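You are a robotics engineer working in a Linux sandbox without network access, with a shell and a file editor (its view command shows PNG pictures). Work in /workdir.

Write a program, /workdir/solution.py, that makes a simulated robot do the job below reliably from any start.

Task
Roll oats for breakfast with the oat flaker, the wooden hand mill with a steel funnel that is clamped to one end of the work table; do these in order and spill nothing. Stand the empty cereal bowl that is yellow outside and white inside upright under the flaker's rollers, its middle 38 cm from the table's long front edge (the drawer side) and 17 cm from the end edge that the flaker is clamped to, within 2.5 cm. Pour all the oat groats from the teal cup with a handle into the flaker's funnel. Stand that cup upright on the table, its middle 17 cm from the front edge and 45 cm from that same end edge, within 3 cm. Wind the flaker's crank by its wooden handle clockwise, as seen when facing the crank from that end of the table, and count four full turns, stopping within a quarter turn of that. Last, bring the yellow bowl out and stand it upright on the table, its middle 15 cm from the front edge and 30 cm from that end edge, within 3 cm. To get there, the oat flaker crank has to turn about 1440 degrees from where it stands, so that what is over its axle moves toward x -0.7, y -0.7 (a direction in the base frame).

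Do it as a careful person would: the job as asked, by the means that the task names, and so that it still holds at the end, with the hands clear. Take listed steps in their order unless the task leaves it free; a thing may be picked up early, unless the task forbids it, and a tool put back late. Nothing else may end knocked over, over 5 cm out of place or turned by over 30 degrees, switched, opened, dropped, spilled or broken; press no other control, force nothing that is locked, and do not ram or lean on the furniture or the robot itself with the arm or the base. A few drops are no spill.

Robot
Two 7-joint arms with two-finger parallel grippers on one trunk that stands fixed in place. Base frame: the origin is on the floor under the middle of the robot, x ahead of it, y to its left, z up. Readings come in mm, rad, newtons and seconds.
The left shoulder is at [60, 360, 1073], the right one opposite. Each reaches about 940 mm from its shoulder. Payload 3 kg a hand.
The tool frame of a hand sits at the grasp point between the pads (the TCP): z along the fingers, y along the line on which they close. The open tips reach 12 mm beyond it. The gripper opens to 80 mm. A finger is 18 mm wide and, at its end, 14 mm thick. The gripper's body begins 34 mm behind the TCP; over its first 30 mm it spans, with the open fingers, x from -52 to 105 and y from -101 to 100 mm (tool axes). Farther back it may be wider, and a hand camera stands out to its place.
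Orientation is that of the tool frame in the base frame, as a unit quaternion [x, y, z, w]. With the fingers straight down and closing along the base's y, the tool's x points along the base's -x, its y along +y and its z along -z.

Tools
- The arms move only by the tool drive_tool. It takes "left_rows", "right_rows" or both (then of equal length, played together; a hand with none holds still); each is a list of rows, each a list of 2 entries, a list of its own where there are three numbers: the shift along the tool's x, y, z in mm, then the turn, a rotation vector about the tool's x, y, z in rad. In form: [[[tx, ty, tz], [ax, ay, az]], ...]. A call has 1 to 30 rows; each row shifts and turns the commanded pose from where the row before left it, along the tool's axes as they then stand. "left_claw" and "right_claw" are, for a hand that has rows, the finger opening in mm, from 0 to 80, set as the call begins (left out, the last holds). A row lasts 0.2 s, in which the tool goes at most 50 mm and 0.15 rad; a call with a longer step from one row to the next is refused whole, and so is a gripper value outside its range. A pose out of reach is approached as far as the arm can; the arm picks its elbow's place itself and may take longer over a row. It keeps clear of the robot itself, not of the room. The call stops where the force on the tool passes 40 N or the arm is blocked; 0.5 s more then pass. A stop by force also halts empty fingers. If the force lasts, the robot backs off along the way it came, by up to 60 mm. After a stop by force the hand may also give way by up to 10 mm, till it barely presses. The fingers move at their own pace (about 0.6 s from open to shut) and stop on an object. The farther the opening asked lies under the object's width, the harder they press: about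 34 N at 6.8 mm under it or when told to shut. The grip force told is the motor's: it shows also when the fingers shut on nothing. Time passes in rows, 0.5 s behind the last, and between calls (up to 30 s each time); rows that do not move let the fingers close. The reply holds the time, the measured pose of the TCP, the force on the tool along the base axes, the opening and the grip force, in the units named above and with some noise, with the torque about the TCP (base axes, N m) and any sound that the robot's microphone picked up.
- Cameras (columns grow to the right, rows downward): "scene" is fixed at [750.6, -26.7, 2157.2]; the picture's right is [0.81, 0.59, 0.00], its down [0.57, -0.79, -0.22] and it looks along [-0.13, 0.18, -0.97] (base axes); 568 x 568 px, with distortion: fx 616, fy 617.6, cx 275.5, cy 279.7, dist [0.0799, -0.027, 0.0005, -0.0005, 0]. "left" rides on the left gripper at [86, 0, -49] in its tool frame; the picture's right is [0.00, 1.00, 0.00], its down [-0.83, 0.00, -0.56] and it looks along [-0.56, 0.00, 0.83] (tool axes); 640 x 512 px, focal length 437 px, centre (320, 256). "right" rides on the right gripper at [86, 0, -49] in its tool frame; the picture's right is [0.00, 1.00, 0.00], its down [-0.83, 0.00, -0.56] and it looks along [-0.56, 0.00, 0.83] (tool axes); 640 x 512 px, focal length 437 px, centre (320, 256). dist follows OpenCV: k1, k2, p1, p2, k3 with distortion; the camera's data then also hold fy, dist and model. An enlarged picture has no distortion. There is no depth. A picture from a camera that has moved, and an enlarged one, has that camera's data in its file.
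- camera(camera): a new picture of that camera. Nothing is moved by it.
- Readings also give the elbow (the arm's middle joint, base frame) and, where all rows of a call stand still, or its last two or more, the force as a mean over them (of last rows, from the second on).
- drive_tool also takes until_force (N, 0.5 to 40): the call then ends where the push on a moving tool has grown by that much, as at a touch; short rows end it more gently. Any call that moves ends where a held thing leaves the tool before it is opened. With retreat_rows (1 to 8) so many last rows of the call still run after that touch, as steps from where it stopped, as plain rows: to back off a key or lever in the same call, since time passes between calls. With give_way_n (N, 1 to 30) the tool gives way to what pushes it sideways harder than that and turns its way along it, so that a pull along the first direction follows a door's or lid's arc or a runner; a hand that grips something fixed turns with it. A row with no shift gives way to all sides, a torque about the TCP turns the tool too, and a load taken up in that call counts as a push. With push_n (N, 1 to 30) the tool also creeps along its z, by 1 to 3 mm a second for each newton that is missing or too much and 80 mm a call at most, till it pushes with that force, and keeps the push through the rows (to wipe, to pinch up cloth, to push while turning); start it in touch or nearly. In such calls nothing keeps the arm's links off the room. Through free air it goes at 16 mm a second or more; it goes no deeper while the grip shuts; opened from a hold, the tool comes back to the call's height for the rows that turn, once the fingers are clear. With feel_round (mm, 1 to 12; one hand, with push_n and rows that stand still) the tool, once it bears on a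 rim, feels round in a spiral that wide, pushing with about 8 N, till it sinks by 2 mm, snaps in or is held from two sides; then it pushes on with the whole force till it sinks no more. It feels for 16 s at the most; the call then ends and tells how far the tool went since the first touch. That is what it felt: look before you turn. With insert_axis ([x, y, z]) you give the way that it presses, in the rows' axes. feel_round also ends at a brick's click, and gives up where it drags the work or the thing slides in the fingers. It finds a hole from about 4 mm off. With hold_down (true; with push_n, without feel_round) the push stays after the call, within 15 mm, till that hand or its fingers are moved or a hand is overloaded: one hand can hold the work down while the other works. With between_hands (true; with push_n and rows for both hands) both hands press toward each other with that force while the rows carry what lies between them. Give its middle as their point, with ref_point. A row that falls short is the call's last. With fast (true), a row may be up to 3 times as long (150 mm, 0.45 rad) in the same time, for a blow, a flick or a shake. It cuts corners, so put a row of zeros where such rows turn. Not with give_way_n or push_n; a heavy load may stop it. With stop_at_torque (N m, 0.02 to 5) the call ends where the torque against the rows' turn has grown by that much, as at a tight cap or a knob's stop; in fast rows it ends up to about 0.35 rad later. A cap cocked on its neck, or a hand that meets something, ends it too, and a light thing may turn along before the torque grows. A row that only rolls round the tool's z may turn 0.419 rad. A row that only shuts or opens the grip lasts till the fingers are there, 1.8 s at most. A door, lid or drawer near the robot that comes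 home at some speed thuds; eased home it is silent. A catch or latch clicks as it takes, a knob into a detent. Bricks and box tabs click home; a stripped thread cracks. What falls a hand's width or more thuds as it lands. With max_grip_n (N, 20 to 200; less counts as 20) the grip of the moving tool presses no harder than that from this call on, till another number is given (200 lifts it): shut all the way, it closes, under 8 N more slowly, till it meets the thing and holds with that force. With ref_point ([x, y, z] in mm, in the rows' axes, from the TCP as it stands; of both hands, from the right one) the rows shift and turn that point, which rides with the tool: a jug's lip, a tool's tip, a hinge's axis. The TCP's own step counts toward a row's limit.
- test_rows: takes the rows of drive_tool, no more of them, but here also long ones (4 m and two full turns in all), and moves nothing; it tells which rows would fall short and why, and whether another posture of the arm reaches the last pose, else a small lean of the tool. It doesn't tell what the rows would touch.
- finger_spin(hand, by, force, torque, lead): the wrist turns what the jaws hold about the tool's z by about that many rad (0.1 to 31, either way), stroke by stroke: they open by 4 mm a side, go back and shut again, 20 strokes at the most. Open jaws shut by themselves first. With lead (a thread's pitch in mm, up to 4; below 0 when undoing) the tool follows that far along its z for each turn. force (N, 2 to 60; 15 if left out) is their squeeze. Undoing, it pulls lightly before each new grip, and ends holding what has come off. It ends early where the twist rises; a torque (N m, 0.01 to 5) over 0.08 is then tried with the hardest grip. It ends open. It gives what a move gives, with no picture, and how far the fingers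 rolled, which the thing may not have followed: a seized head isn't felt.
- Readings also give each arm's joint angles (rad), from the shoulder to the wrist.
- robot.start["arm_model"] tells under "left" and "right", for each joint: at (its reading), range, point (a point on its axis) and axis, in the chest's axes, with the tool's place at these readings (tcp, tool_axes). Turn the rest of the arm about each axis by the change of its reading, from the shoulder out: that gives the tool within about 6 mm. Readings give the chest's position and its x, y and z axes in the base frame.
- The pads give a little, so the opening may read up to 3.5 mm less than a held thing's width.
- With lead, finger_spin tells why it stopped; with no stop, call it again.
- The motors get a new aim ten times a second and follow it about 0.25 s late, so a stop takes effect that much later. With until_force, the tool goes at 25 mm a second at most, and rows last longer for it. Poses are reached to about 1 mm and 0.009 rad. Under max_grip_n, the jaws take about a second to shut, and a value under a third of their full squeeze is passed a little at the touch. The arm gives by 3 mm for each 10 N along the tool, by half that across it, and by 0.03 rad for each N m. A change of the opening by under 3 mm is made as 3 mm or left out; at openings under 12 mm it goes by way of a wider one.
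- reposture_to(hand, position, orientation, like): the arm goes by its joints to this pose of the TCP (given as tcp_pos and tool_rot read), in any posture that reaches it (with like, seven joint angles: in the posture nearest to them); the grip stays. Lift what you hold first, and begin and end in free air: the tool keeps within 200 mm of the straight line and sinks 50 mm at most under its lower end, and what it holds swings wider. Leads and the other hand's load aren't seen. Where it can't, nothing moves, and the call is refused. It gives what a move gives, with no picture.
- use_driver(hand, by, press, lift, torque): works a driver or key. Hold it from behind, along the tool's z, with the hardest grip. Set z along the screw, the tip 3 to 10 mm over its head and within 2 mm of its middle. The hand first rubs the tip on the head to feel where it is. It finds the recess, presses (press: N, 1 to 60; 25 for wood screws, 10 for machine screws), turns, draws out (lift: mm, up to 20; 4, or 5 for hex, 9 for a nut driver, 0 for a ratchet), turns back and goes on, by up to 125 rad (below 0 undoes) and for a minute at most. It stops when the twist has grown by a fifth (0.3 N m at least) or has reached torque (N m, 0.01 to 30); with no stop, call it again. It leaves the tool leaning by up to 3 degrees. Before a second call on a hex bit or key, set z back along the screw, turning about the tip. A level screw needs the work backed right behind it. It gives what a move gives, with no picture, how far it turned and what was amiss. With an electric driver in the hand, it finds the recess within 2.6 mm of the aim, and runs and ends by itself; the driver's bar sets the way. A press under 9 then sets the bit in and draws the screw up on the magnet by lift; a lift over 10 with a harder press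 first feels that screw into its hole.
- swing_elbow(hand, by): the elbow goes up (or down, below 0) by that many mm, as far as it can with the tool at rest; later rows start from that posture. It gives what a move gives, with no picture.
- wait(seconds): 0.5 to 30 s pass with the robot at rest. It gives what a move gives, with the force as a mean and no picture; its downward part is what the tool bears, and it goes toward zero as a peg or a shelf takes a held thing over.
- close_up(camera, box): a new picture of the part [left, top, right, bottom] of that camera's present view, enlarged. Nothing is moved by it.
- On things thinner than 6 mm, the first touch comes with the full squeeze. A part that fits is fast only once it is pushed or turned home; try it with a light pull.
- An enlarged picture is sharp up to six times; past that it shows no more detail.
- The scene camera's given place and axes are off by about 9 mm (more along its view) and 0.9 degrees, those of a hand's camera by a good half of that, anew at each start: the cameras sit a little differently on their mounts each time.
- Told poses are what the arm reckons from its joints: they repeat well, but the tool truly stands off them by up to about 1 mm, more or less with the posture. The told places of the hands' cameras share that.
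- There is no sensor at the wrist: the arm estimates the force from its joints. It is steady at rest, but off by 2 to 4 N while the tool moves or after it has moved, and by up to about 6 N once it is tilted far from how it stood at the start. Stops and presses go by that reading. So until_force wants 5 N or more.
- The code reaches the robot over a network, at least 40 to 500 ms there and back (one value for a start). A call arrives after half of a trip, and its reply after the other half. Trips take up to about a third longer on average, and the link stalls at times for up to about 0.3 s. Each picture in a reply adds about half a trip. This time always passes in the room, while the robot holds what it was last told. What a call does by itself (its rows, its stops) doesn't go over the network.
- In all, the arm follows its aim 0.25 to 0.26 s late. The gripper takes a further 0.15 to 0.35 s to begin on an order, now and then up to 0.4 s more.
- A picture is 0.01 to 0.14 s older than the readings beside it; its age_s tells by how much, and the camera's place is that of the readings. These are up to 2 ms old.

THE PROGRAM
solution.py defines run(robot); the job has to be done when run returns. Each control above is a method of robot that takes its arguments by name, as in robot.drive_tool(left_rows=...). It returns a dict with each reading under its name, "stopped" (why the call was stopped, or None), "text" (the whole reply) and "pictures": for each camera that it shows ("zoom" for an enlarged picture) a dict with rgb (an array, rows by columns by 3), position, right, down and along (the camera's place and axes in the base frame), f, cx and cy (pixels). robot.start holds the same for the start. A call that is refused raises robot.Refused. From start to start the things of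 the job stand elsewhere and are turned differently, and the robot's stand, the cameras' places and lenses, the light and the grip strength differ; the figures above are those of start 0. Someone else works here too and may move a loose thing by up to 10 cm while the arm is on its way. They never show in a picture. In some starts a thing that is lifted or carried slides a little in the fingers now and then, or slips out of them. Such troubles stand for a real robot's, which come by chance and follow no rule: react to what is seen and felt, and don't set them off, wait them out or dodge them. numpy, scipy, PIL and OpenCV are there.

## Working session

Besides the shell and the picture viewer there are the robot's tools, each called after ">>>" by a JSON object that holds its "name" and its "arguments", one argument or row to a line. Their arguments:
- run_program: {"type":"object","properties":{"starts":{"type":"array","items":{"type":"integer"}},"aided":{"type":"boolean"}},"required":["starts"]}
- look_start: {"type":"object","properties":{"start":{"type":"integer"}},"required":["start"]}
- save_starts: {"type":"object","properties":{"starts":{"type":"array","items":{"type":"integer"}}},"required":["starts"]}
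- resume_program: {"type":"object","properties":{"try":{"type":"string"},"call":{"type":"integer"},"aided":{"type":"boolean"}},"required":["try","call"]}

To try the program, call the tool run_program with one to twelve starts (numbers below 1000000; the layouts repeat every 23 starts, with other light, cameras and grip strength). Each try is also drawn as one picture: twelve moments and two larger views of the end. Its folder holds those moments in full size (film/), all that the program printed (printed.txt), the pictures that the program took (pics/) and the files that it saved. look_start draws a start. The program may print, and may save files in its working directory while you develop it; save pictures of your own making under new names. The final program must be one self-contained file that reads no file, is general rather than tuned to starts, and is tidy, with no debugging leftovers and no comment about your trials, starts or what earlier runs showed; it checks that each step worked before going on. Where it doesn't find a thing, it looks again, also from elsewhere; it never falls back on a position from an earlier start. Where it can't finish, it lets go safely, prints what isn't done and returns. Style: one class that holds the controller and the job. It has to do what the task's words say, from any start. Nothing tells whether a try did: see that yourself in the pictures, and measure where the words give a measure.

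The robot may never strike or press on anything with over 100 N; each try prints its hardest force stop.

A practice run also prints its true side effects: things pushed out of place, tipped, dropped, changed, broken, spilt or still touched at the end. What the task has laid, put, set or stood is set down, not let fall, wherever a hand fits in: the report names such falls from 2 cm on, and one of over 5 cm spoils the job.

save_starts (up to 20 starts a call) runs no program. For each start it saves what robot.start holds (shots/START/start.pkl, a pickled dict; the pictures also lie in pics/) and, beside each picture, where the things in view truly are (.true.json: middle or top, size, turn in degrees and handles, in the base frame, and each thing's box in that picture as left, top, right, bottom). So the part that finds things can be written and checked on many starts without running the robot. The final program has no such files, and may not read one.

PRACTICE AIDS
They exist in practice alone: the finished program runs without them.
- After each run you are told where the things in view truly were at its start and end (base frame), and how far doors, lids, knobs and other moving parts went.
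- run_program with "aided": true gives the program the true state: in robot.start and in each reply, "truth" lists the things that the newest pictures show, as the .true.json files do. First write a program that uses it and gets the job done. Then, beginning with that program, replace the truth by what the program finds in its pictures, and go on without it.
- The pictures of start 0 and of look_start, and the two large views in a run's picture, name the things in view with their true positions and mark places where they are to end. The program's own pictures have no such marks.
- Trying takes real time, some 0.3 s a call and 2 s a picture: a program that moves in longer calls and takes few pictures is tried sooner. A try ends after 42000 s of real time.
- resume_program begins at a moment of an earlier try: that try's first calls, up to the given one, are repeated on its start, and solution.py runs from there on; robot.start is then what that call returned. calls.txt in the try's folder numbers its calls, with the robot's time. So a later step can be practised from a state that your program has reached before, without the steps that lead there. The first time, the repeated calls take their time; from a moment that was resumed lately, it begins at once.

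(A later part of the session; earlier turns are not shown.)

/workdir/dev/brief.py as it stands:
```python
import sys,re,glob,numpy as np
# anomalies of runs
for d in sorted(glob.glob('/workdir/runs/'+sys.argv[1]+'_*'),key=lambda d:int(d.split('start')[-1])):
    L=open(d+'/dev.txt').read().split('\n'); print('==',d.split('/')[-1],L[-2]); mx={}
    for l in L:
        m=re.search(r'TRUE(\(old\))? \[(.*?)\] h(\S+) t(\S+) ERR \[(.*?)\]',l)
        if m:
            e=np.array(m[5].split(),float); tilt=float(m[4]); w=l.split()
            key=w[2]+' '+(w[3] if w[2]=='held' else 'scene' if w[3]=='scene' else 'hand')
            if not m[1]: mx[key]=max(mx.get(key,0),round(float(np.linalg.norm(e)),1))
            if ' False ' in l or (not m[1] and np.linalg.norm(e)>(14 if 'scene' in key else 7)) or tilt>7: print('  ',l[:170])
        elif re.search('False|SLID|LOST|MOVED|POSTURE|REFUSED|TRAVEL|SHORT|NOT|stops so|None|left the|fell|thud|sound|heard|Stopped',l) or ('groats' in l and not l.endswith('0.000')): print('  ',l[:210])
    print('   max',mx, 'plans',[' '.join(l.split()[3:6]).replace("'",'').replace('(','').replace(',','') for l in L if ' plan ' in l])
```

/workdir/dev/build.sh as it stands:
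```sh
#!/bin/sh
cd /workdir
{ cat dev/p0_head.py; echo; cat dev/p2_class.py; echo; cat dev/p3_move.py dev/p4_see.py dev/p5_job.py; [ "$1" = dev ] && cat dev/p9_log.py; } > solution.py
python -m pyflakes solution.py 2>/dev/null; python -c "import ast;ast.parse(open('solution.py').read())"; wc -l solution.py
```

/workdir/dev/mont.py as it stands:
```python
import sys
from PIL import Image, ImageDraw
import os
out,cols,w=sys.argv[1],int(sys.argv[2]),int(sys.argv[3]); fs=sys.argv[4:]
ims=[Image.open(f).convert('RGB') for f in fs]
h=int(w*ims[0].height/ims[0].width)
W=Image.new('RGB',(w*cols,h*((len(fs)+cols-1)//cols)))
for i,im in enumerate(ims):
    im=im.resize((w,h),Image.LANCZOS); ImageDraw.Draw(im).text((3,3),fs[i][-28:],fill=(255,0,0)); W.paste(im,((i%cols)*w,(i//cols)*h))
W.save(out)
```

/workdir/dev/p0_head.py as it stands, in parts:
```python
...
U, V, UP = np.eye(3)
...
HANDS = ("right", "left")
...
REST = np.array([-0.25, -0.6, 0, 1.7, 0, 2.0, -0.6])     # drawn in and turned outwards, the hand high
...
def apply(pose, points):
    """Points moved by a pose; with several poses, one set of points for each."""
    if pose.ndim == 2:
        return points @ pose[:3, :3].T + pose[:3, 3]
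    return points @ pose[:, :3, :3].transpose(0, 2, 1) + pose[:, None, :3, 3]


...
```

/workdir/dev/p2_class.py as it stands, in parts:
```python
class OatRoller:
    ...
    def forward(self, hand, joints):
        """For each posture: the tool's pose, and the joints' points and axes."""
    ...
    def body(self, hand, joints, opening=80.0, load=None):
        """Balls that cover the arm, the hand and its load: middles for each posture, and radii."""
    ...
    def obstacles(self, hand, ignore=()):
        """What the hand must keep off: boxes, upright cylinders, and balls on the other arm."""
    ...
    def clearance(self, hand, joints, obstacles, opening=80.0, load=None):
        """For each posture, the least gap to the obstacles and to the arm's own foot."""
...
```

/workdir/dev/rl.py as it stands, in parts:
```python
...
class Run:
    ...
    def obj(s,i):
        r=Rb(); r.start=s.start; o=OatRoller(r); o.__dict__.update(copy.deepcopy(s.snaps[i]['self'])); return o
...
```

View /workdir/runs/016_start107/film.png

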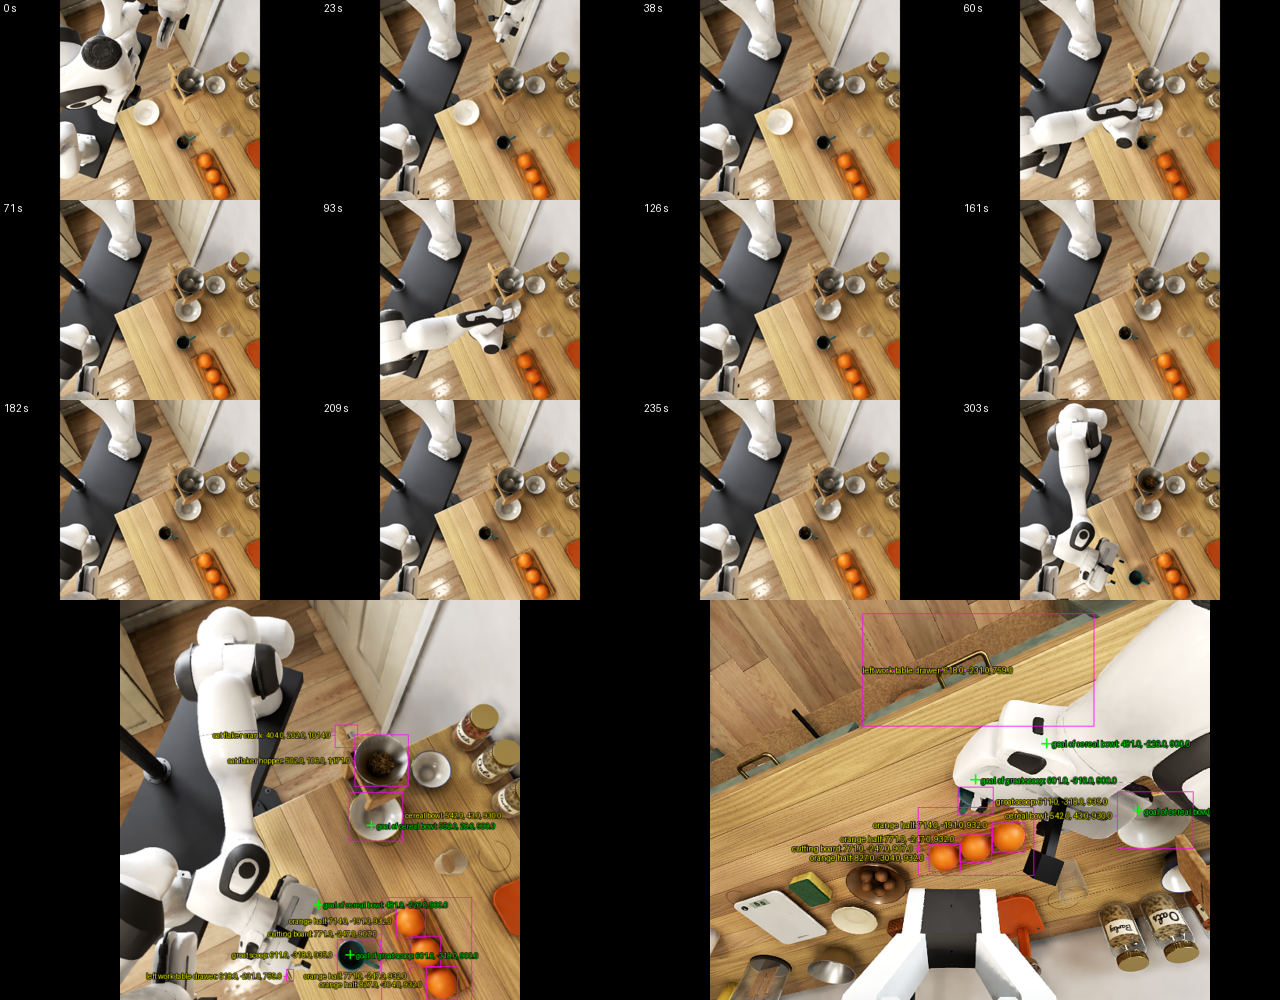

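```bash
cd /workdir; sh dev/build.sh dev; cat dev/rl.py; grep -c TRAVEL runs/01[0235]_*/dev.txt | grep -v ":0"
```

```text
1408 solution.py
import sys,json,pickle,glob,copy,time,os; sys.path.insert(0,'/workdir/dev')
import numpy as np
from PIL import Image
exec(''.join(open(f'/workdir/dev/{n}.py').read()+'\n' for n in('p0_head','p2_class','p3_move','p4_see','p5_job')))
np.set_printoptions(suppress=True,precision=1,linewidth=220)
class Rb: Refused=Exception
class Run:
    def __init__(s,d):
        s.d=d=d if '/' in d else '/workdir/runs/'+d
        L=pickle.load(open(d+'/log.pkl','rb')); s.__dict__.update(L)
        s.files=sorted(f for f in glob.glob(d+'/pics/*.png') if '/000_' not in f); k=0
        for i,sn in enumerate(s.snaps):
            if sn.get('given',i in(0,3,6)): sn['file']=f"{d}/pics/000_{sn['name']}.png"
            else:
                sn['file']=s.files[k] if k<len(s.files) else None; k+=1
    def obj(s,i):
        r=Rb(); r.start=s.start; o=OatRoller(r); o.__dict__.update(copy.deepcopy(s.snaps[i]['self'])); return o
    def view(s,i,o):
        sn=s.snaps[i]; keep=o.state; o.state=sn['self']['state']
        rgb=np.array(Image.open(sn['file']).convert('RGB')); v=o.view(sn['name'],dict(sn['picture'],rgb=rgb)); v['rgb']=rgb; o.state=keep; return v
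    def true(s,i,o,kind):
        t=s.snaps[i]['truth'][{'bowl':'cereal bowl','cup':'groat scoop'}[kind]]
        P=shift(t['centre'])@turn(UP,(t['yaw']+180)*DEG)@shift([-23.5,0,-35] if kind=='cup' else [0,0,-29.8])
        return inv(o.table)@P
def draw(o,v,sets,sc=2):
    im=cv2.resize(v['rgb'],None,fx=sc,fy=sc,interpolation=cv2.INTER_CUBIC)
    for pts,c in sets:
        for x,y in o.pixels(v,np.array(pts,float)): cv2.circle(im,(int((x+.5)*sc),int((y+.5)*sc)),max(1,sc//2+0),c,-1)
    return im
def sheet(ims,cols,out='/tmp/m.png',w=None):
    h=max(i.shape[0] for i in ims); W=max(i.shape[1] for i in ims)
    S=np.zeros((h*((len(ims)+cols-1)//cols),W*cols,3),np.uint8)
    for k,i in enumerate(ims): S[k//cols*h:k//cols*h+i.shape[0],k%cols*W:k%cols*W+i.shape[1]]=i
    im=Image.fromarray(S)
    if w: im=im.resize((w,int(w*im.height/im.width)),Image.LANCZOS)
    im.save(out)
ring=level(np.arange(72)*5*DEG)
runs/010_start14/dev.txt:1
runs/010_start15/dev.txt:3
runs/010_start3/dev.txt:2
runs/010_start5/dev.txt:2
runs/010_start6/dev.txt:1
runs/012_start12/dev.txt:1
runs/012_start19/dev.txt:1
runs/012_start20/dev.txt:1
runs/013_start25/dev.txt:1
runs/013_start26/dev.txt:2
runs/013_start28/dev.txt:2
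runs/013_start29/dev.txt:1
runs/015_start49/dev.txt:2
runs/015_start60/dev.txt:1
runs/015_start64/dev.txt:1
runs/015_start72/dev.txt:2
```

>>> {"name": "run_program", "arguments": {
  "starts": [107,130],
  "aided": true
}}

```text
start 107: the program ran to its end; ended at 241 s after 120 calls; force stops 0; side effects: none; picture: runs/017_start107/film.png
truly, at the start (base frame, mm): cereal bowl middle [337.0, -57.0, 930.0], turned 31.0 degrees; work table top [1117.0, -509.0, 900.0], turned -45.0 degrees; groat scoop middle [589.0, -128.0, 935.0], turned -135.0 degrees; oat flaker hopper middle [502.0, 106.0, 1171.0], turned -135.0 degrees; oat flaker crank middle [404.0, 202.0, 1014.0], turned to 0.0 degrees (shut 0.0, open 360.0)
truly, at the end (base frame, mm): cereal bowl middle [544.0, 39.0, 930.0], turned -21.0 degrees; groat scoop middle [607.0, -307.0, 935.0], turned -105.0 degrees; oat flaker hopper middle [502.0, 106.0, 1171.0], turned -135.0 degrees; oat flaker crank middle [404.0, 202.0, 1014.0], turned to 0.0 degrees (shut 0.0, open 360.0)
truly, parts that move: oat flaker crank turns from 0 (shut) to 360 (open) degrees: 0 at the start, 0 to 0 on the way, 0 at the end; left work table drawer slides from 0 (shut) to 429 (open) mm: 0 at the start, 0 to 0 on the way, 0 at the end
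Stopped: the crank could not be wound all the way. Not done: winding the crank; bringing the bowl out.

start 130: the program ran to its end; ended at 303 s after 126 calls; force stops 0; side effects: none; picture: runs/017_start130/film.png
truly, at the start (base frame, mm): cereal bowl middle [337.0, -57.0, 930.0], turned 31.0 degrees; work table top [1117.0, -509.0, 900.0], turned -45.0 degrees; groat scoop middle [589.0, -128.0, 935.0], turned -135.0 degrees; oat flaker hopper middle [502.0, 106.0, 1171.0], turned -135.0 degrees; oat flaker crank middle [404.0, 202.0, 1014.0], turned to 0.0 degrees (shut 0.0, open 360.0)
truly, at the end (base frame, mm): cereal bowl middle [545.0, 42.0, 930.0], turned 2.0 degrees; work table top [1117.0, -509.0, 900.0], turned -45.0 degrees; groat scoop middle [607.0, -324.0, 935.0], turned 147.0 degrees; oat flaker hopper middle [502.0, 106.0, 1171.0], turned -135.0 degrees; oat flaker crank middle [404.0, 202.0, 1014.0], turned to 0.0 degrees (shut 0.0, open 360.0); orange half middle [714.0, -191.0, 932.0], turned -135.0 degrees; orange half middle [771.0, -247.0, 932.0], turned -135.0 degrees; cutting board middle [771.0, -247.0, 907.0], turned -45.0 degrees; orange half middle [827.0, -304.0, 932.0], turned -135.0 degrees; left work table drawer middle [618.0, -231.0, 759.0], slid to 0.0 (shut 0.0, open 429.0)
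truly, parts that move: oat flaker crank turns from 0 (shut) to 360 (open) degrees: 0 at the start, 0 to 0 on the way, 0 at the end; left work table drawer slides from 0 (shut) to 429 (open) mm: 0 at the start, 0 to 0 on the way, 0 at the end
Stopped: the left arm has no clear way back. Not done: standing the cup at its place; winding the crank; bringing the bowl out.
```

```bash
cd /workdir; python dev/brief.py 017; grep -v "sight scene" runs/017_start107/dev.txt | cut -c1-200 | tail -60;  grep -v "sight scene" runs/017_start130/dev.txt | cut -c1-200 | tail -50; grep -h "TRAVEL\|plan wind" runs/010_start15/dev.txt runs/012_start15/dev.txt
```

```text
== 017_start107 #120 t241 end 725s real
   #94 t184 TRAVEL right False 1.87 wind
   #96 t189 TRAVEL right False 2.23 wind
   #98 t193 TRAVEL right False 2.28 wind
   #100 t197 TRAVEL right False 1.80 wind
   #102 t201 TRAVEL right False 1.87 wind
   #104 t206 TRAVEL right False 2.23 wind
   #106 t210 TRAVEL right False 2.28 wind
   #108 t214 TRAVEL right False 1.80 wind
   #110 t219 TRAVEL right False 1.87 wind
   #112 t223 TRAVEL right False 2.23 wind
   #114 t228 TRAVEL right False 2.28 wind
   #116 t232 TRAVEL right False 1.80 wind
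   #118 t237 TRAVEL right False 1.87 wind
   #120 t241 TRAVEL right False 2.23 wind
   max {'sight scene': 4.9, 'sight hand': 6.3, 'held bowl': 4.3, 'held cup': 3.4} plans ['transfer right 1.49', 'pour left 5.43', 'transfer right 2.74', 'pour right 2.72', 'wind right 6.41', 'wind right 6.45', 'wind right 6.69', 'wind right 7.22', 'wind right 7.41', 'wind right 7.45', 'wind right 7.69', 'wind right 8.22', 'wind right 8.41', 'wind right 8.45', 'wind right 8.69', 'wind right 9.22', 'wind right 9.41', 'wind right 9.45']
== 017_start130 #126 t303 end 924s real
   #25 t34 sight right bowl False 0.29 (75.5,197.0,0.0 h0 t0.0)  TRUE [ 78.8 241.6  30. ] h-106 t0 ERR [ -3.7 -43.7   0.3]
      #71 reposture_to REFUSED it found no way there; nothing moved
   #71 t138 POSTURE left [1.18, 0.16, 0.23, 1.82, -1.22, 1.6, -1.13] [1.25, 0.4, 0.12, 1.95, -1.26, 1.45, -0.79] [1.18, 0.16, 0.23, 1.82, -1.22, 1.6, -1.13]
   #71 t138 TRAVEL left False 0.35 take
      #79 reposture_to REFUSED it found no way there; nothing moved
   #79 t162 POSTURE left [0.61, 0.16, 0.88, 1.61, -1.31, 1.76, -1.34] [0.72, 0.52, 0.74, 1.93, -1.46, 1.67, -0.75] [0.61, 0.16, 0.88, 1.61, -1.31, 1.76, -1.34]
   #79 t162 TRAVEL left False 0.59 take
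   #83 t182 TRAVEL left False 1.63 take
   #85 t196 TRAVEL left False 2.27 take
      #90 reposture_to REFUSED it found no way there; nothing moved
   #90 t215 POSTURE left [0.86, 0.57, 0.75, 1.36, -1.39, 2.11, -1.08] [0.85, 0.78, 0.71, 1.52, -1.38, 1.98, -0.74] [0.86, 0.57, 0.75, 1.36, -1.39, 2.11, -1.08]
   #90 t215 TRAVEL left False 0.33 take
   #124 t295 TRAVEL left False 1.52 rest
   #124 t295 TRAVEL left False 1.52 rest
   #125 t299 TRAVEL left False 1.51 rest
   #125 t299 TRAVEL left False 1.51 rest
   #125 t299 TRAVEL left False 1.51 rest
   #125 t299 TRAVEL left False 1.51 rest
   #126 t303 TRAVEL left False 1.49 rest
   #126 t303 TRAVEL left False 1.49 rest
   max {'sight scene': 4.6, 'sight hand': 43.9, 'held bowl': 4.3, 'held cup': 4.7} plans ['transfer right 1.44', 'transfer right 1.23', 'pour left 5.06', 'transfer right 2.7', 'pour left 2.65', 'pour left 2.86', 'pour left 4.55', 'pour left 4.85', 'pour left 4.91', 'pour left 5.16']
#35 t54 sight right bowl True 0.97 (157.3,379.7,0.0 h-60 t0.0)  TRUE [157.3 382.3  30. ] h-156 t0 ERR [ 0.8 -5.2 -0.5]
#39 t57 plan pour ('left', 5.43, '(448.3,160.2,0.0 h80 t0.0)') 9s
#39 t57 plan transfer ('right', 2.74, '(300.0,195.0,0.0 h90 t0.0)') 2s
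#42 t85 sight right cup True 1.00 (307.0,275.0,0.0 h92 t0.0)  TRUE [307.2 296.1  35. ] h90 t0 ERR [-0.1  0.1 -0.3]
#44 t87 sight right cup True 1.00 (308.0,274.0,0.0 h96 t0.0)  TRUE [307.2 296.1  35. ] h90 t0 ERR [-0.7 -1.  -0.3]
#46 t92 grasp right cup True 67.6 33.6 [-0.5, 0.8, 1.8]
#48 t93 held cup lifted w67.6 (308.0,273.6,35.6 h96 t0.2)  TRUE [307.2 294.6  70. ] h90 t0 ERR [-0.8  0.1  0.3]
#50 t95 held cup carried w67.6 (300.2,194.4,35.3 h90 t0.2)  TRUE [301.6 215.4  70. ] h84 t0 ERR [-0.1 -0.   0.1]
#50 t95 lower w67.6
   #51 t98.6 drive_tool stopped in row 14 (right hand): the force on the tool changed by as much as was asked; the commanded pose now lies on the row's line, as far along as the tool got
#51 t99 move short lower right [ 1.  -0.9 20.3] [-0.4, 1.3, -1.7] w 67.6
#51 t99 release z0.3 
#54 t102 sight right cup True 0.99 (299.4,195.3,0.0 h86 t0.0)  TRUE [301.6 215.4  35. ] h84 t0 ERR [ 0.6  0.9 -0.3]
#56 t104 plan pour ('right', 2.72, '(455.0,161.3,0.0 h120 t0.0)') 6s
#60 t116 sight right cup True 0.99 (298.4,196.8,0.0 h88 t0.0)  TRUE [301.6 215.4  35. ] h84 t0 ERR [-1.2  2.5 -0.3]
#62 t118 sight right cup True 0.97 (297.9,196.8,0.0 h88 t0.0)  TRUE [301.6 215.4  35. ] h84 t0 ERR [-1.7  2.5 -0.3]
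#64 t123 grasp right cup True 68.3 33.7 [-1.5, -0.2, -4.6]
#67 t124 held cup lifted w68.3 (297.6,196.9,34.8 h88 t0.2)  TRUE [301.6 215.4  70. ] h84 t0 ERR [-2.   2.7 -0.6]
#68 t124 slide 0.2 
#69 t124 held cup slide w68.3 (297.6,196.9,34.8 h88 t0.2)  TRUE [301.6 215.4  70. ] h84 t0 ERR [-2.   2.7 -0.6]
#72 t132 slide 1.0 
#73 t132 held cup slide w67.6 (125.6,403.0,327.6 h148 t0.2)  TRUE [107.8 412.  363. ] h147 t0 ERR [-1.4  0.8 -0.8]
#79 t152 groats 0.000
#80 t156 tip_out True
#82 t162 held cup carried w67.2 (456.0,163.6,34.3 h120 t0.2)  TRUE [445.8 181.5  72. ] h120 t2 ERR [-0.3  0.3 -2.9]
#82 t162 lower w67.2
   #83 t166.2 drive_tool stopped in row 15 (right hand): the force on the tool changed by as much as was asked; the commanded pose now lies on the row's line, as far along as the tool got
#83 t166 move short lower right [ 0.7  2.6 18.6] [-0.9, -0.5, -3.2] w 67.2
#83 t166 release z-1.4 
#86 t170 sight right cup True 0.99 (455.6,165.1,0.0 h124 t0.0)  TRUE [446.5 182.2  35. ] h120 t0 ERR [-3.   0.2 -0.3]
#91 t177 crank seen left 2.0 0.86 0.0
#93 t180 plan wind ('right', 6.41, array([90., 45.])) 2s
#94 t184 TRAVEL right False 1.87 wind
#95 t184 plan wind ('right', 6.45, array([60., 35.])) 2s
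#96 t189 TRAVEL right False 2.23 wind
#97 t189 plan wind ('right', 6.69, array([60., 35.])) 2s
#98 t193 TRAVEL right False 2.28 wind
#99 t193 plan wind ('right', 7.22, array([90., 45.])) 1s
#100 t197 TRAVEL right False 1.80 wind
#101 t197 plan wind ('right', 7.41, array([90., 45.])) 1s
#102 t201 TRAVEL right False 1.87 wind
#103 t201 plan wind ('right', 7.45, array([60., 35.])) 2s
#104 t206 TRAVEL right False 2.23 wind
#105 t206 plan wind ('right', 7.69, array([60., 35.])) 2s
#106 t210 TRAVEL right False 2.28 wind
#107 t210 plan wind ('right', 8.22, array([90., 45.])) 1s
#108 t214 TRAVEL right False 1.80 wind
#109 t214 plan wind ('right', 8.41, array([90., 45.])) 2s
#110 t219 TRAVEL right False 1.87 wind
#111 t219 plan wind ('right', 8.45, array([60., 35.])) 2s
#112 t223 TRAVEL right False 2.23 wind
#113 t223 plan wind ('right', 8.69, array([60., 35.])) 2s
#114 t228 TRAVEL right False 2.28 wind
#115 t228 plan wind ('right', 9.22, array([90., 45.])) 1s
#116 t232 TRAVEL right False 1.80 wind
#117 t232 plan wind ('right', 9.41, array([90., 45.])) 2s
#118 t237 TRAVEL right False 1.87 wind
#119 t237 plan wind ('right', 9.45, array([60., 35.])) 2s
#120 t241 TRAVEL right False 2.23 wind
#120 t241 end 725s real
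#56 t104 grasp right cup True 66.7 25.0 [0.7, 0.3, 0.9]
#58 t105 held cup lifted w66.7 (307.9,273.7,35.2 h92 t0.2)  TRUE [307.2 296.1  71. ] h90 t0 ERR [-0.6  2.3 -0.4]
#60 t109 held cup carried w66.7 (209.5,195.0,35.2 h30 t0.3)  TRUE [227.3 207.7  71. ] h28 t0 ERR [ 2.3  0.3 -0.4]
#60 t109 lower w66.7
   #61 t112.9 drive_tool stopped in row 15 (right hand): the force on the tool changed by as much as was asked; the commanded pose now lies on the row's line, as far along as the tool got
#61 t113 move short lower right [-0.5  0.2 19.8] [-0.5, -3.0, 0.2] w 66.7
#61 t113 release z-0.2 
#64 t116 sight right cup True 0.90 (208.0,195.3,0.0 h28 t0.0)  TRUE [227.3 207.7  35. ] h28 t0 ERR [ 1.  -0.2  0.5]
#67 t120 plan pour ('left', 2.65, '(440.0,170.0,0.0 h0 t0.0)') 9s
   #71 reposture_to REFUSED it found no way there; nothing moved
#71 t138 POSTURE left [1.18, 0.16, 0.23, 1.82, -1.22, 1.6, -1.13] [1.25, 0.4, 0.12, 1.95, -1.26, 1.45, -0.79] [1.18, 0.16, 0.23, 1.82, -1.22, 1.6, -1.13]
#71 t138 TRAVEL left False 0.35 take
#75 t144 plan pour ('left', 2.86, '(440.0,170.0,0.0 h0 t0.0)') 11s
   #79 reposture_to REFUSED it found no way there; nothing moved
#79 t162 POSTURE left [0.61, 0.16, 0.88, 1.61, -1.31, 1.76, -1.34] [0.72, 0.52, 0.74, 1.93, -1.46, 1.67, -0.75] [0.61, 0.16, 0.88, 1.61, -1.31, 1.76, -1.34]
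#79 t162 TRAVEL left False 0.59 take
#82 t167 plan pour ('left', 4.55, '(440.0,170.0,0.0 h0 t0.0)') 12s
#83 t182 TRAVEL left False 1.63 take
#84 t182 plan pour ('left', 4.85, '(440.6,166.6,0.0 h20 t0.0)') 12s
#85 t196 TRAVEL left False 2.27 take
#86 t196 plan pour ('left', 4.91, '(440.0,170.0,0.0 h0 t0.0)') 12s
   #90 reposture_to REFUSED it found no way there; nothing moved
#90 t215 POSTURE left [0.86, 0.57, 0.75, 1.36, -1.39, 2.11, -1.08] [0.85, 0.78, 0.71, 1.52, -1.38, 1.98, -0.74] [0.86, 0.57, 0.75, 1.36, -1.39, 2.11, -1.08]
#90 t215 TRAVEL left False 0.33 take
#93 t219 plan pour ('left', 5.16, '(440.6,166.6,0.0 h20 t0.0)') 12s
#98 t242 sight left cup True 0.98 (206.5,196.8,0.0 h30 t0.0)  TRUE [227.3 207.7  35. ] h28 t0 ERR [-0.9  2.   0.5]
#100 t244 sight left cup True 0.95 (207.5,197.3,0.0 h30 t0.0)  TRUE [227.3 207.7  35. ] h28 t0 ERR [0.1 2.5 0.5]
#102 t249 grasp left cup True 70.4 24.9 [0.3, -0.5, -1.3]
#105 t250 held cup lifted w70.4 (207.8,197.2,34.5 h30 t0.2)  TRUE [227.3 207.7  70. ] h28 t0 ERR [ 0.5  2.5 -0.1]
#106 t250 slide 0.0 
#107 t250 held cup slide w70.4 (207.8,197.2,34.5 h30 t0.2)  TRUE [227.3 207.7  70. ] h28 t0 ERR [ 0.5  2.5 -0.1]
#110 t258 slide 0.2 
#111 t258 held cup slide w70.4 (70.6,355.2,327.7 h60 t0.4)  TRUE [ 81.  373.8 363. ] h58 t1 ERR [0.7 2.6 0.3]
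#117 t277 groats 0.000
#118 t281 tip_out True
#120 t288 held cup carried w69.4 (440.4,165.6,35.2 h20 t0.2)  TRUE [461.4 170.2  70. ] h13 t4 ERR [0.7 4.6 0.7]
#120 t288 lower w69.4
   #121 t291.2 drive_tool stopped in row 15 (left hand): the force on the tool changed by as much as was asked; the commanded pose now lies on the row's line, as far along as the tool got
#121 t291 move short lower left [-0.2 -0.6 20.3] [1.2, 0.5, 0.0] w 69.4
#121 t291 release z0.3 
#124 t295 sight left cup True 1.00 (437.3,166.6,0.0 h12 t0.0)  TRUE [458.6 170.2  35. ] h12 t0 ERR [1.4 2.5 0.5]
#124 t295 TRAVEL left False 1.52 rest
#124 t295 TRAVEL left False 1.52 rest
#125 t299 TRAVEL left False 1.51 rest
#125 t299 TRAVEL left False 1.51 rest
#125 t299 TRAVEL left False 1.51 rest
#125 t299 TRAVEL left False 1.51 rest
#126 t303 TRAVEL left False 1.49 rest
#126 t303 TRAVEL left False 1.49 rest
#126 t303 end 924s real
#99 t185 TRAVEL left False 0.73 rest
#101 t187 TRAVEL left False 0.72 rest
#102 t188 TRAVEL left False 0.71 rest
```

```bash
cd /workdir; cat > dev/off13.py <<'E'
exec(open('/workdir/dev/rl.py').read())
import re
for d in sorted(glob.glob('/workdir/runs/01[0-9]_*/dev.txt')):
    L=[l for l in open(d) if 'POSTURE' in l]
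    if not L: continue
    R=Run(os.path.dirname(d))
    for l in L:
        n=int(l.split()[0][1:]); hand=l.split()[3]; a,b,c=[np.array(eval(x)) for x in re.findall(r'\[.*?\]',l)]
        i=max(k for k,s in enumerate(R.snaps) if s['n']<=n); o=R.obj(i)
        prev=[x for x in R.log if x[0]<n and 'left_joint angles' in x[3]][-1]; o.state.update(prev[3])
        Q=np.array([a,b]); T=o.forward(hand,Q)[0]; ob=o.obstacles(hand)
        mid,rad=o.body(hand,Q); 
        pts=o.forward(hand,Q)[1]
        base=lambda p: apply(o.table,p)
        print(d.split('/')[3],hand,'gap',o.clearance(hand,np.linspace(a,b,5),ob),'tcp',T[0,:3,3],T[1,:3,3],'z',np.round(T[1,:3,2],2).tolist(),'\n    base tcp',base(T[1,:3,3]),'wrist',base(pts[1,4]),'elbow',base(pts[1,3]), b.tolist())
E
python dev/off13.py
```

```text
013_start25 left gap [106.4  87.4  71.3  63.1  70.2] tcp [-169.2  365.5  420.9] [-150.3  479.2  436.7] z [0.7, -0.62, 0.35] 
    base tcp [ 536.7  395.8 1336.2] wrist [ 440.9  594.3 1291.1] elbow [ 120.4  391.1 1392.4] [-0.94, -0.05, 0.38, 2.09, 1.72, 2.17, 0.05]
013_start26 right gap [12.8 13.7 29.8 40.6 38. ] tcp [-166.4  345.1  289.7] [-164.1  346.3   90.6] z [0.82, 0.55, -0.15] 
    base tcp [359.8 240.4 989.9] wrist [ 155.4  214.  1079.7] elbow [  84.  -112.9 1285.3] [1.52, 0.61, -0.14, 1.73, -1.39, 1.43, -2.61]
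013_start26 right gap [35.5 25.5 28.2 35.3 35.1] tcp [-164.9  350.3  306.9] [-166.2  351.8  101.5] z [0.82, 0.5, -0.29] 
    base tcp [ 362.1  245.8 1000.7] wrist [ 169.7  222.5 1114.7] elbow [ 175.6 -134.2 1278.8] [0.91, 0.67, 0.61, 1.67, -1.58, 1.67, -2.89]
013_start28 right gap [12.3 12.1 28.2 41.1 38.2] tcp [-167.9  344.2  294.6] [-163.9  344.6   90.1] z [0.82, 0.55, -0.15] 
    base tcp [360.1 240.6 989.6] wrist [ 155.7  214.1 1079.6] elbow [  84.2 -112.8 1285.2] [1.52, 0.61, -0.14, 1.73, -1.39, 1.43, -2.61]
013_start28 right gap [32.6 22.9 26.4 36.5 35. ] tcp [-169.7  350.2  306.6] [-166.1  350.   100.9] z [0.82, 0.5, -0.29] 
    base tcp [ 362.3  245.9 1000.4] wrist [ 169.9  222.6 1114.5] elbow [ 175.7 -134.1 1278.7] [0.91, 0.67, 0.61, 1.67, -1.58, 1.67, -2.89]
013_start29 left gap [298.5 293.5 212.1 101.4  16.9] tcp [-67.5  93.8 550.1] [ 90.  425.  507.2] z [0.6, -0.48, -0.64] 
    base tcp [ 664.2  236.9 1407.2] wrist [ 560.5  396.2 1527.5] elbow [ 203.1  370.7 1366.4] [-0.08, 0.2, 0.01, 1.16, 0.88, 1.68, 1.27]
015_start49 right gap [12.1 13.7 30.2 42.7 40. ] tcp [-168.3  343.7  288.9] [-165.4  344.2   89.8] z [0.82, 0.56, -0.15] 
    base tcp [359.9 240.7 989.7] wrist [ 155.4  214.1 1079.6] elbow [  84.  -112.9 1285.2] [1.52, 0.61, -0.14, 1.73, -1.39, 1.43, -2.61]
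015_start49 right gap [39.1 29.7 32.  35.7 37. ] tcp [-161.1  351.3  298.9] [-167.5  349.6  100.7] z [0.82, 0.5, -0.29] 
    base tcp [ 362.2  246.  1000.5] wrist [ 169.7  222.6 1114.6] elbow [ 175.6 -134.2 1278.7] [0.91, 0.67, 0.61, 1.67, -1.58, 1.67, -2.89]
015_start60 left gap [142.5 101.   75.3  68.5  83.9] tcp [-115.8  314.5  375.1] [-153.4  466.8  358.6] z [0.71, -0.62, 0.35] 
    base tcp [ 594.7  531.2 1257.6] wrist [ 497.8  729.6 1214.7] elbow [ 171.8  538.8 1322.3] [-1.27, 0.49, 0.71, 1.69, 1.39, 2.06, 0.02]
015_start64 left gap [142.2 107.3  81.2  73.6  84.7] tcp [-153.2  335.7  366.5] [-156.1  467.4  357. ] z [0.71, -0.61, 0.35] 
    base tcp [ 592.3  464.  1256.2] wrist [ 495.8  663.8 1219.8] elbow [ 162.9  500.5 1349.2] [-1.27, 0.35, 0.76, 1.87, 1.46, 2.01, -0.06]
015_start72 right gap [33.1 23.7 27.3 35.1 34.2] tcp [-166.8  349.3  305.8] [-165.   349.9  101.5] z [0.82, 0.5, -0.29] 
    base tcp [ 362.1  246.1 1000.3] wrist [ 169.7  222.6 1114.5] elbow [ 175.7 -134.1 1278.7] [0.91, 0.67, 0.61, 1.67, -1.58, 1.67, -2.89]
017_start130 left gap [55.2 45.8 49.2 64.8 60.2] tcp [162.9 101.7 290.8] [164.2 109.5  92. ] z [0.4, 0.85, -0.34] 
    base tcp [ 356.4 -157.9  992.5] wrist [ 172.7 -158.  1122.3] elbow [ 113.2  168.5 1332.4] [1.25, 0.4, 0.12, 1.95, -1.26, 1.45, -0.79]
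017_start130 left gap [41.9 64.5 56.8 59.5 62.1] tcp [162.7 102.5 415. ] [167.  106.8  92.8] z [0.41, 0.85, -0.34] 
    base tcp [ 356.5 -161.8  993.2] wrist [ 173.8 -162.4 1124.5] elbow [ 181.1  179.8 1317.2] [0.72, 0.52, 0.74, 1.93, -1.46, 1.67, -0.75]
017_start130 left gap [39.7 42.6 49.8 64.3 67.5] tcp [193.8  95.2 289.8] [193.7  92.7  91.6] z [0.13, 0.93, -0.34] 
    base tcp [ 365.4 -190.7  992.1] wrist [ 192.  -246.6 1124. ] elbow [ 195.6  124.1 1253.8] [0.85, 0.78, 0.71, 1.52, -1.38, 1.98, -0.74]
```

```bash
cd /workdir; cat > dev/off14.py <<'E'
exec(open('/workdir/dev/rl.py').read())
import re
def gap(o,hand,q,qo):
    other=HANDS[1-HANDS.index(hand)]
    _,p,a=o.forward(other,qo[None]); s=p[0,0]; ax=a[0,1]
    s=p[0,1]
    balls=np.array([[*(s+ax*k),62] for k in(-65,0,65)]+[[*(s-UP*k),65] for k in (90,180,270)])
    m,r=o.body(hand,q[None]); g=norm(m[0][:,None]-balls[:,:3],axis=2)-balls[:,3]-r[:,None]
    i,j=np.unravel_index(g.argmin(),g.shape)
    m2,r2=o.body(other,qo[None]); k=r2>50; g2=norm(m[0][:,None]-m2[0][k],axis=2)-r2[k]-r[:,None]
    return round(g.min()),int(i),int(j),round(g2.min())
for d in sorted(glob.glob('/workdir/runs/01[357]_*/dev.txt')):
    R=Run(os.path.dirname(d)); o=R.obj(len(R.snaps)-1)
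    out=[]
    for n,name,k,rep in R.log:
        if 'left_joint angles' not in rep: continue
        for hand in HANDS:
            other=HANDS[1-HANDS.index(hand)]
            g=gap(o,hand,np.array(rep[hand+'_joint angles']),np.array(rep[other+'_joint angles']))
            out.append((g,n,name,hand))
    print(d.split('/')[3],'min rep',min([x for x in out if x[2]=='reposture_to']),'min drive',min([x for x in out if x[2]=='drive_tool']))
    for l in open(d):
        if 'POSTURE' in l:
            hand=l.split()[3]; a,b,c=[np.array(eval(x)) for x in re.findall(r'\[.*?\]',l)]
            print('     refused',hand,[gap(o,hand,q,REST) for q in np.linspace(a,b,3)])
E
python dev/off14.py
```

```text
013_start23 min rep ((269, 45, 2, 373), 119, 'reposture_to', 'left') min drive ((289, 45, 2, 370), 111, 'drive_tool', 'left')
013_start24 min rep ((425, 9, 0, 428), 23, 'reposture_to', 'right') min drive ((229, 9, 0, 170), 60, 'drive_tool', 'right')
013_start25 min rep ((484, 30, 0, 506), 22, 'reposture_to', 'right') min drive ((281, 5, 0, 251), 68, 'drive_tool', 'right')
     refused left [(504, 0, 2, 461), (510, 0, 2, 481), (523, 0, 2, 515)]
013_start26 min rep ((-17, 7, 0, 94), 101, 'reposture_to', 'right') min drive ((-2, 7, 0, 111), 210, 'drive_tool', 'right')
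     refused right [(46, 45, 0, 29), (-40, 45, 0, 46), (-39, 45, 0, 78)]
     refused right [(77, 9, 0, 51), (8, 45, 0, 44), (-46, 45, 0, 84)]
013_start27 min rep ((259, 7, 2, 251), 95, 'reposture_to', 'left') min drive ((240, 6, 2, 307), 93, 'drive_tool', 'left')
013_start28 min rep ((-16, 7, 0, 95), 101, 'reposture_to', 'right') min drive ((-5, 7, 4, 181), 223, 'drive_tool', 'right')
     refused right [(50, 45, 0, 28), (-39, 45, 0, 44), (-39, 45, 0, 78)]
     refused right [(76, 9, 0, 48), (7, 45, 0, 42), (-46, 45, 0, 84)]
013_start29 min rep ((501, 46, 2, 302), 8, 'reposture_to', 'left') min drive ((277, 4, 0, 254), 60, 'drive_tool', 'right')
     refused left [(502, 46, 2, 304), (532, 0, 2, 392), (531, 0, 2, 541)]
013_start30 min rep ((479, 38, 0, 513), 213, 'reposture_to', 'right') min drive ((242, 9, 0, 167), 59, 'drive_tool', 'right')
013_start31 min rep ((469, 38, 0, 527), 22, 'reposture_to', 'right') min drive ((225, 9, 0, 166), 59, 'drive_tool', 'right')
013_start32 min rep ((447, 48, 0, 519), 22, 'reposture_to', 'right') min drive ((228, 9, 0, 169), 59, 'drive_tool', 'right')
013_start33 min rep ((159, 6, 2, 237), 66, 'reposture_to', 'left') min drive ((191, 6, 2, 268), 68, 'drive_tool', 'left')
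013_start34 min rep ((354, 45, 0, 443), 62, 'reposture_to', 'right') min drive ((273, 9, 0, 187), 73, 'drive_tool', 'right')
015_start46 min rep ((302, 45, 2, 386), 65, 'reposture_to', 'left') min drive ((354, 5, 2, 404), 67, 'drive_tool', 'left')
015_start47 min rep ((471, 38, 0, 513), 215, 'reposture_to', 'right') min drive ((229, 9, 0, 171), 61, 'drive_tool', 'right')
015_start48 min rep ((501, 38, 0, 526), 22, 'reposture_to', 'right') min drive ((277, 5, 0, 248), 59, 'drive_tool', 'right')
015_start49 min rep ((-17, 7, 0, 96), 97, 'reposture_to', 'right') min drive ((-2, 7, 4, 185), 219, 'drive_tool', 'right')
     refused right [(44, 45, 0, 28), (-40, 45, 0, 46), (-39, 45, 0, 78)]
     refused right [(74, 9, 0, 55), (7, 45, 0, 48), (-46, 45, 0, 84)]
015_start50 min rep ((153, 7, 2, 232), 64, 'reposture_to', 'left') min drive ((198, 6, 2, 273), 67, 'drive_tool', 'left')
015_start55 min rep ((426, 38, 0, 430), 23, 'reposture_to', 'right') min drive ((225, 9, 0, 169), 61, 'drive_tool', 'right')
015_start57 min rep ((353, 45, 0, 443), 62, 'reposture_to', 'right') min drive ((273, 9, 0, 187), 83, 'drive_tool', 'right')
015_start60 min rep ((279, 5, 2, 343), 65, 'reposture_to', 'left') min drive ((314, 5, 2, 374), 67, 'drive_tool', 'left')
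     refused left [(524, 0, 2, 517), (556, 0, 2, 565), (594, 0, 2, 607)]
015_start64 min rep ((256, 7, 2, 323), 64, 'reposture_to', 'left') min drive ((295, 5, 2, 355), 66, 'drive_tool', 'left')
     refused left [(517, 0, 2, 499), (543, 0, 2, 550), (577, 0, 2, 587)]
015_start68 min rep ((504, 0, 0, 437), 9, 'reposture_to', 'right') min drive ((297, 5, 0, 210), 81, 'drive_tool', 'right')
015_start69 min rep ((303, 45, 2, 379), 67, 'reposture_to', 'left') min drive ((304, 45, 2, 380), 93, 'drive_tool', 'left')
015_start72 min rep ((-19, 7, 0, 92), 92, 'reposture_to', 'right') min drive ((-3, 7, 0, 111), 201, 'drive_tool', 'right')
     refused right [(76, 9, 0, 49), (7, 45, 0, 43), (-47, 45, 0, 84)]
017_start107 min rep ((433, 9, 0, 462), 41, 'reposture_to', 'right') min drive ((298, 9, 0, 258), 76, 'drive_tool', 'right')
017_start130 min rep ((55, 45, 2, 148), 97, 'reposture_to', 'left') min drive ((74, 45, 2, 185), 99, 'drive_tool', 'left')
     refused left [(103, 45, 2, 71), (20, 45, 2, 65), (-17, 45, 2, 105)]
     refused left [(192, 7, 2, 76), (74, 45, 2, 72), (-19, 45, 2, 104)]
     refused left [(72, 7, 2, 59), (10, 7, 2, 65), (-15, 7, 2, 100)]
```

```bash
cd /workdir; ls runs/017_start130/film runs/015_start49/film; python dev/mont.py /tmp/m.png 2 1300 runs/017_start130/film/11_*.png runs/015_start49/film/07_*.png runs/015_start49/film/08_*.png runs/015_start49/film/09_*.png
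```

```text
runs/015_start49/film:
00_0s.png
01_32s.png
02_73s.png
03_117s.png
04_168s.png
05_220s.png
06_300s.png
07_359s.png
08_399s.png
09_441s.png
10_484s.png
11_487s.png

runs/017_start130/film:
00_0s.png
01_21s.png
02_37s.png
03_55s.png
04_67s.png
05_105s.png
06_132s.png
07_167s.png
08_196s.png
09_235s.png
10_258s.png
11_303s.png
```

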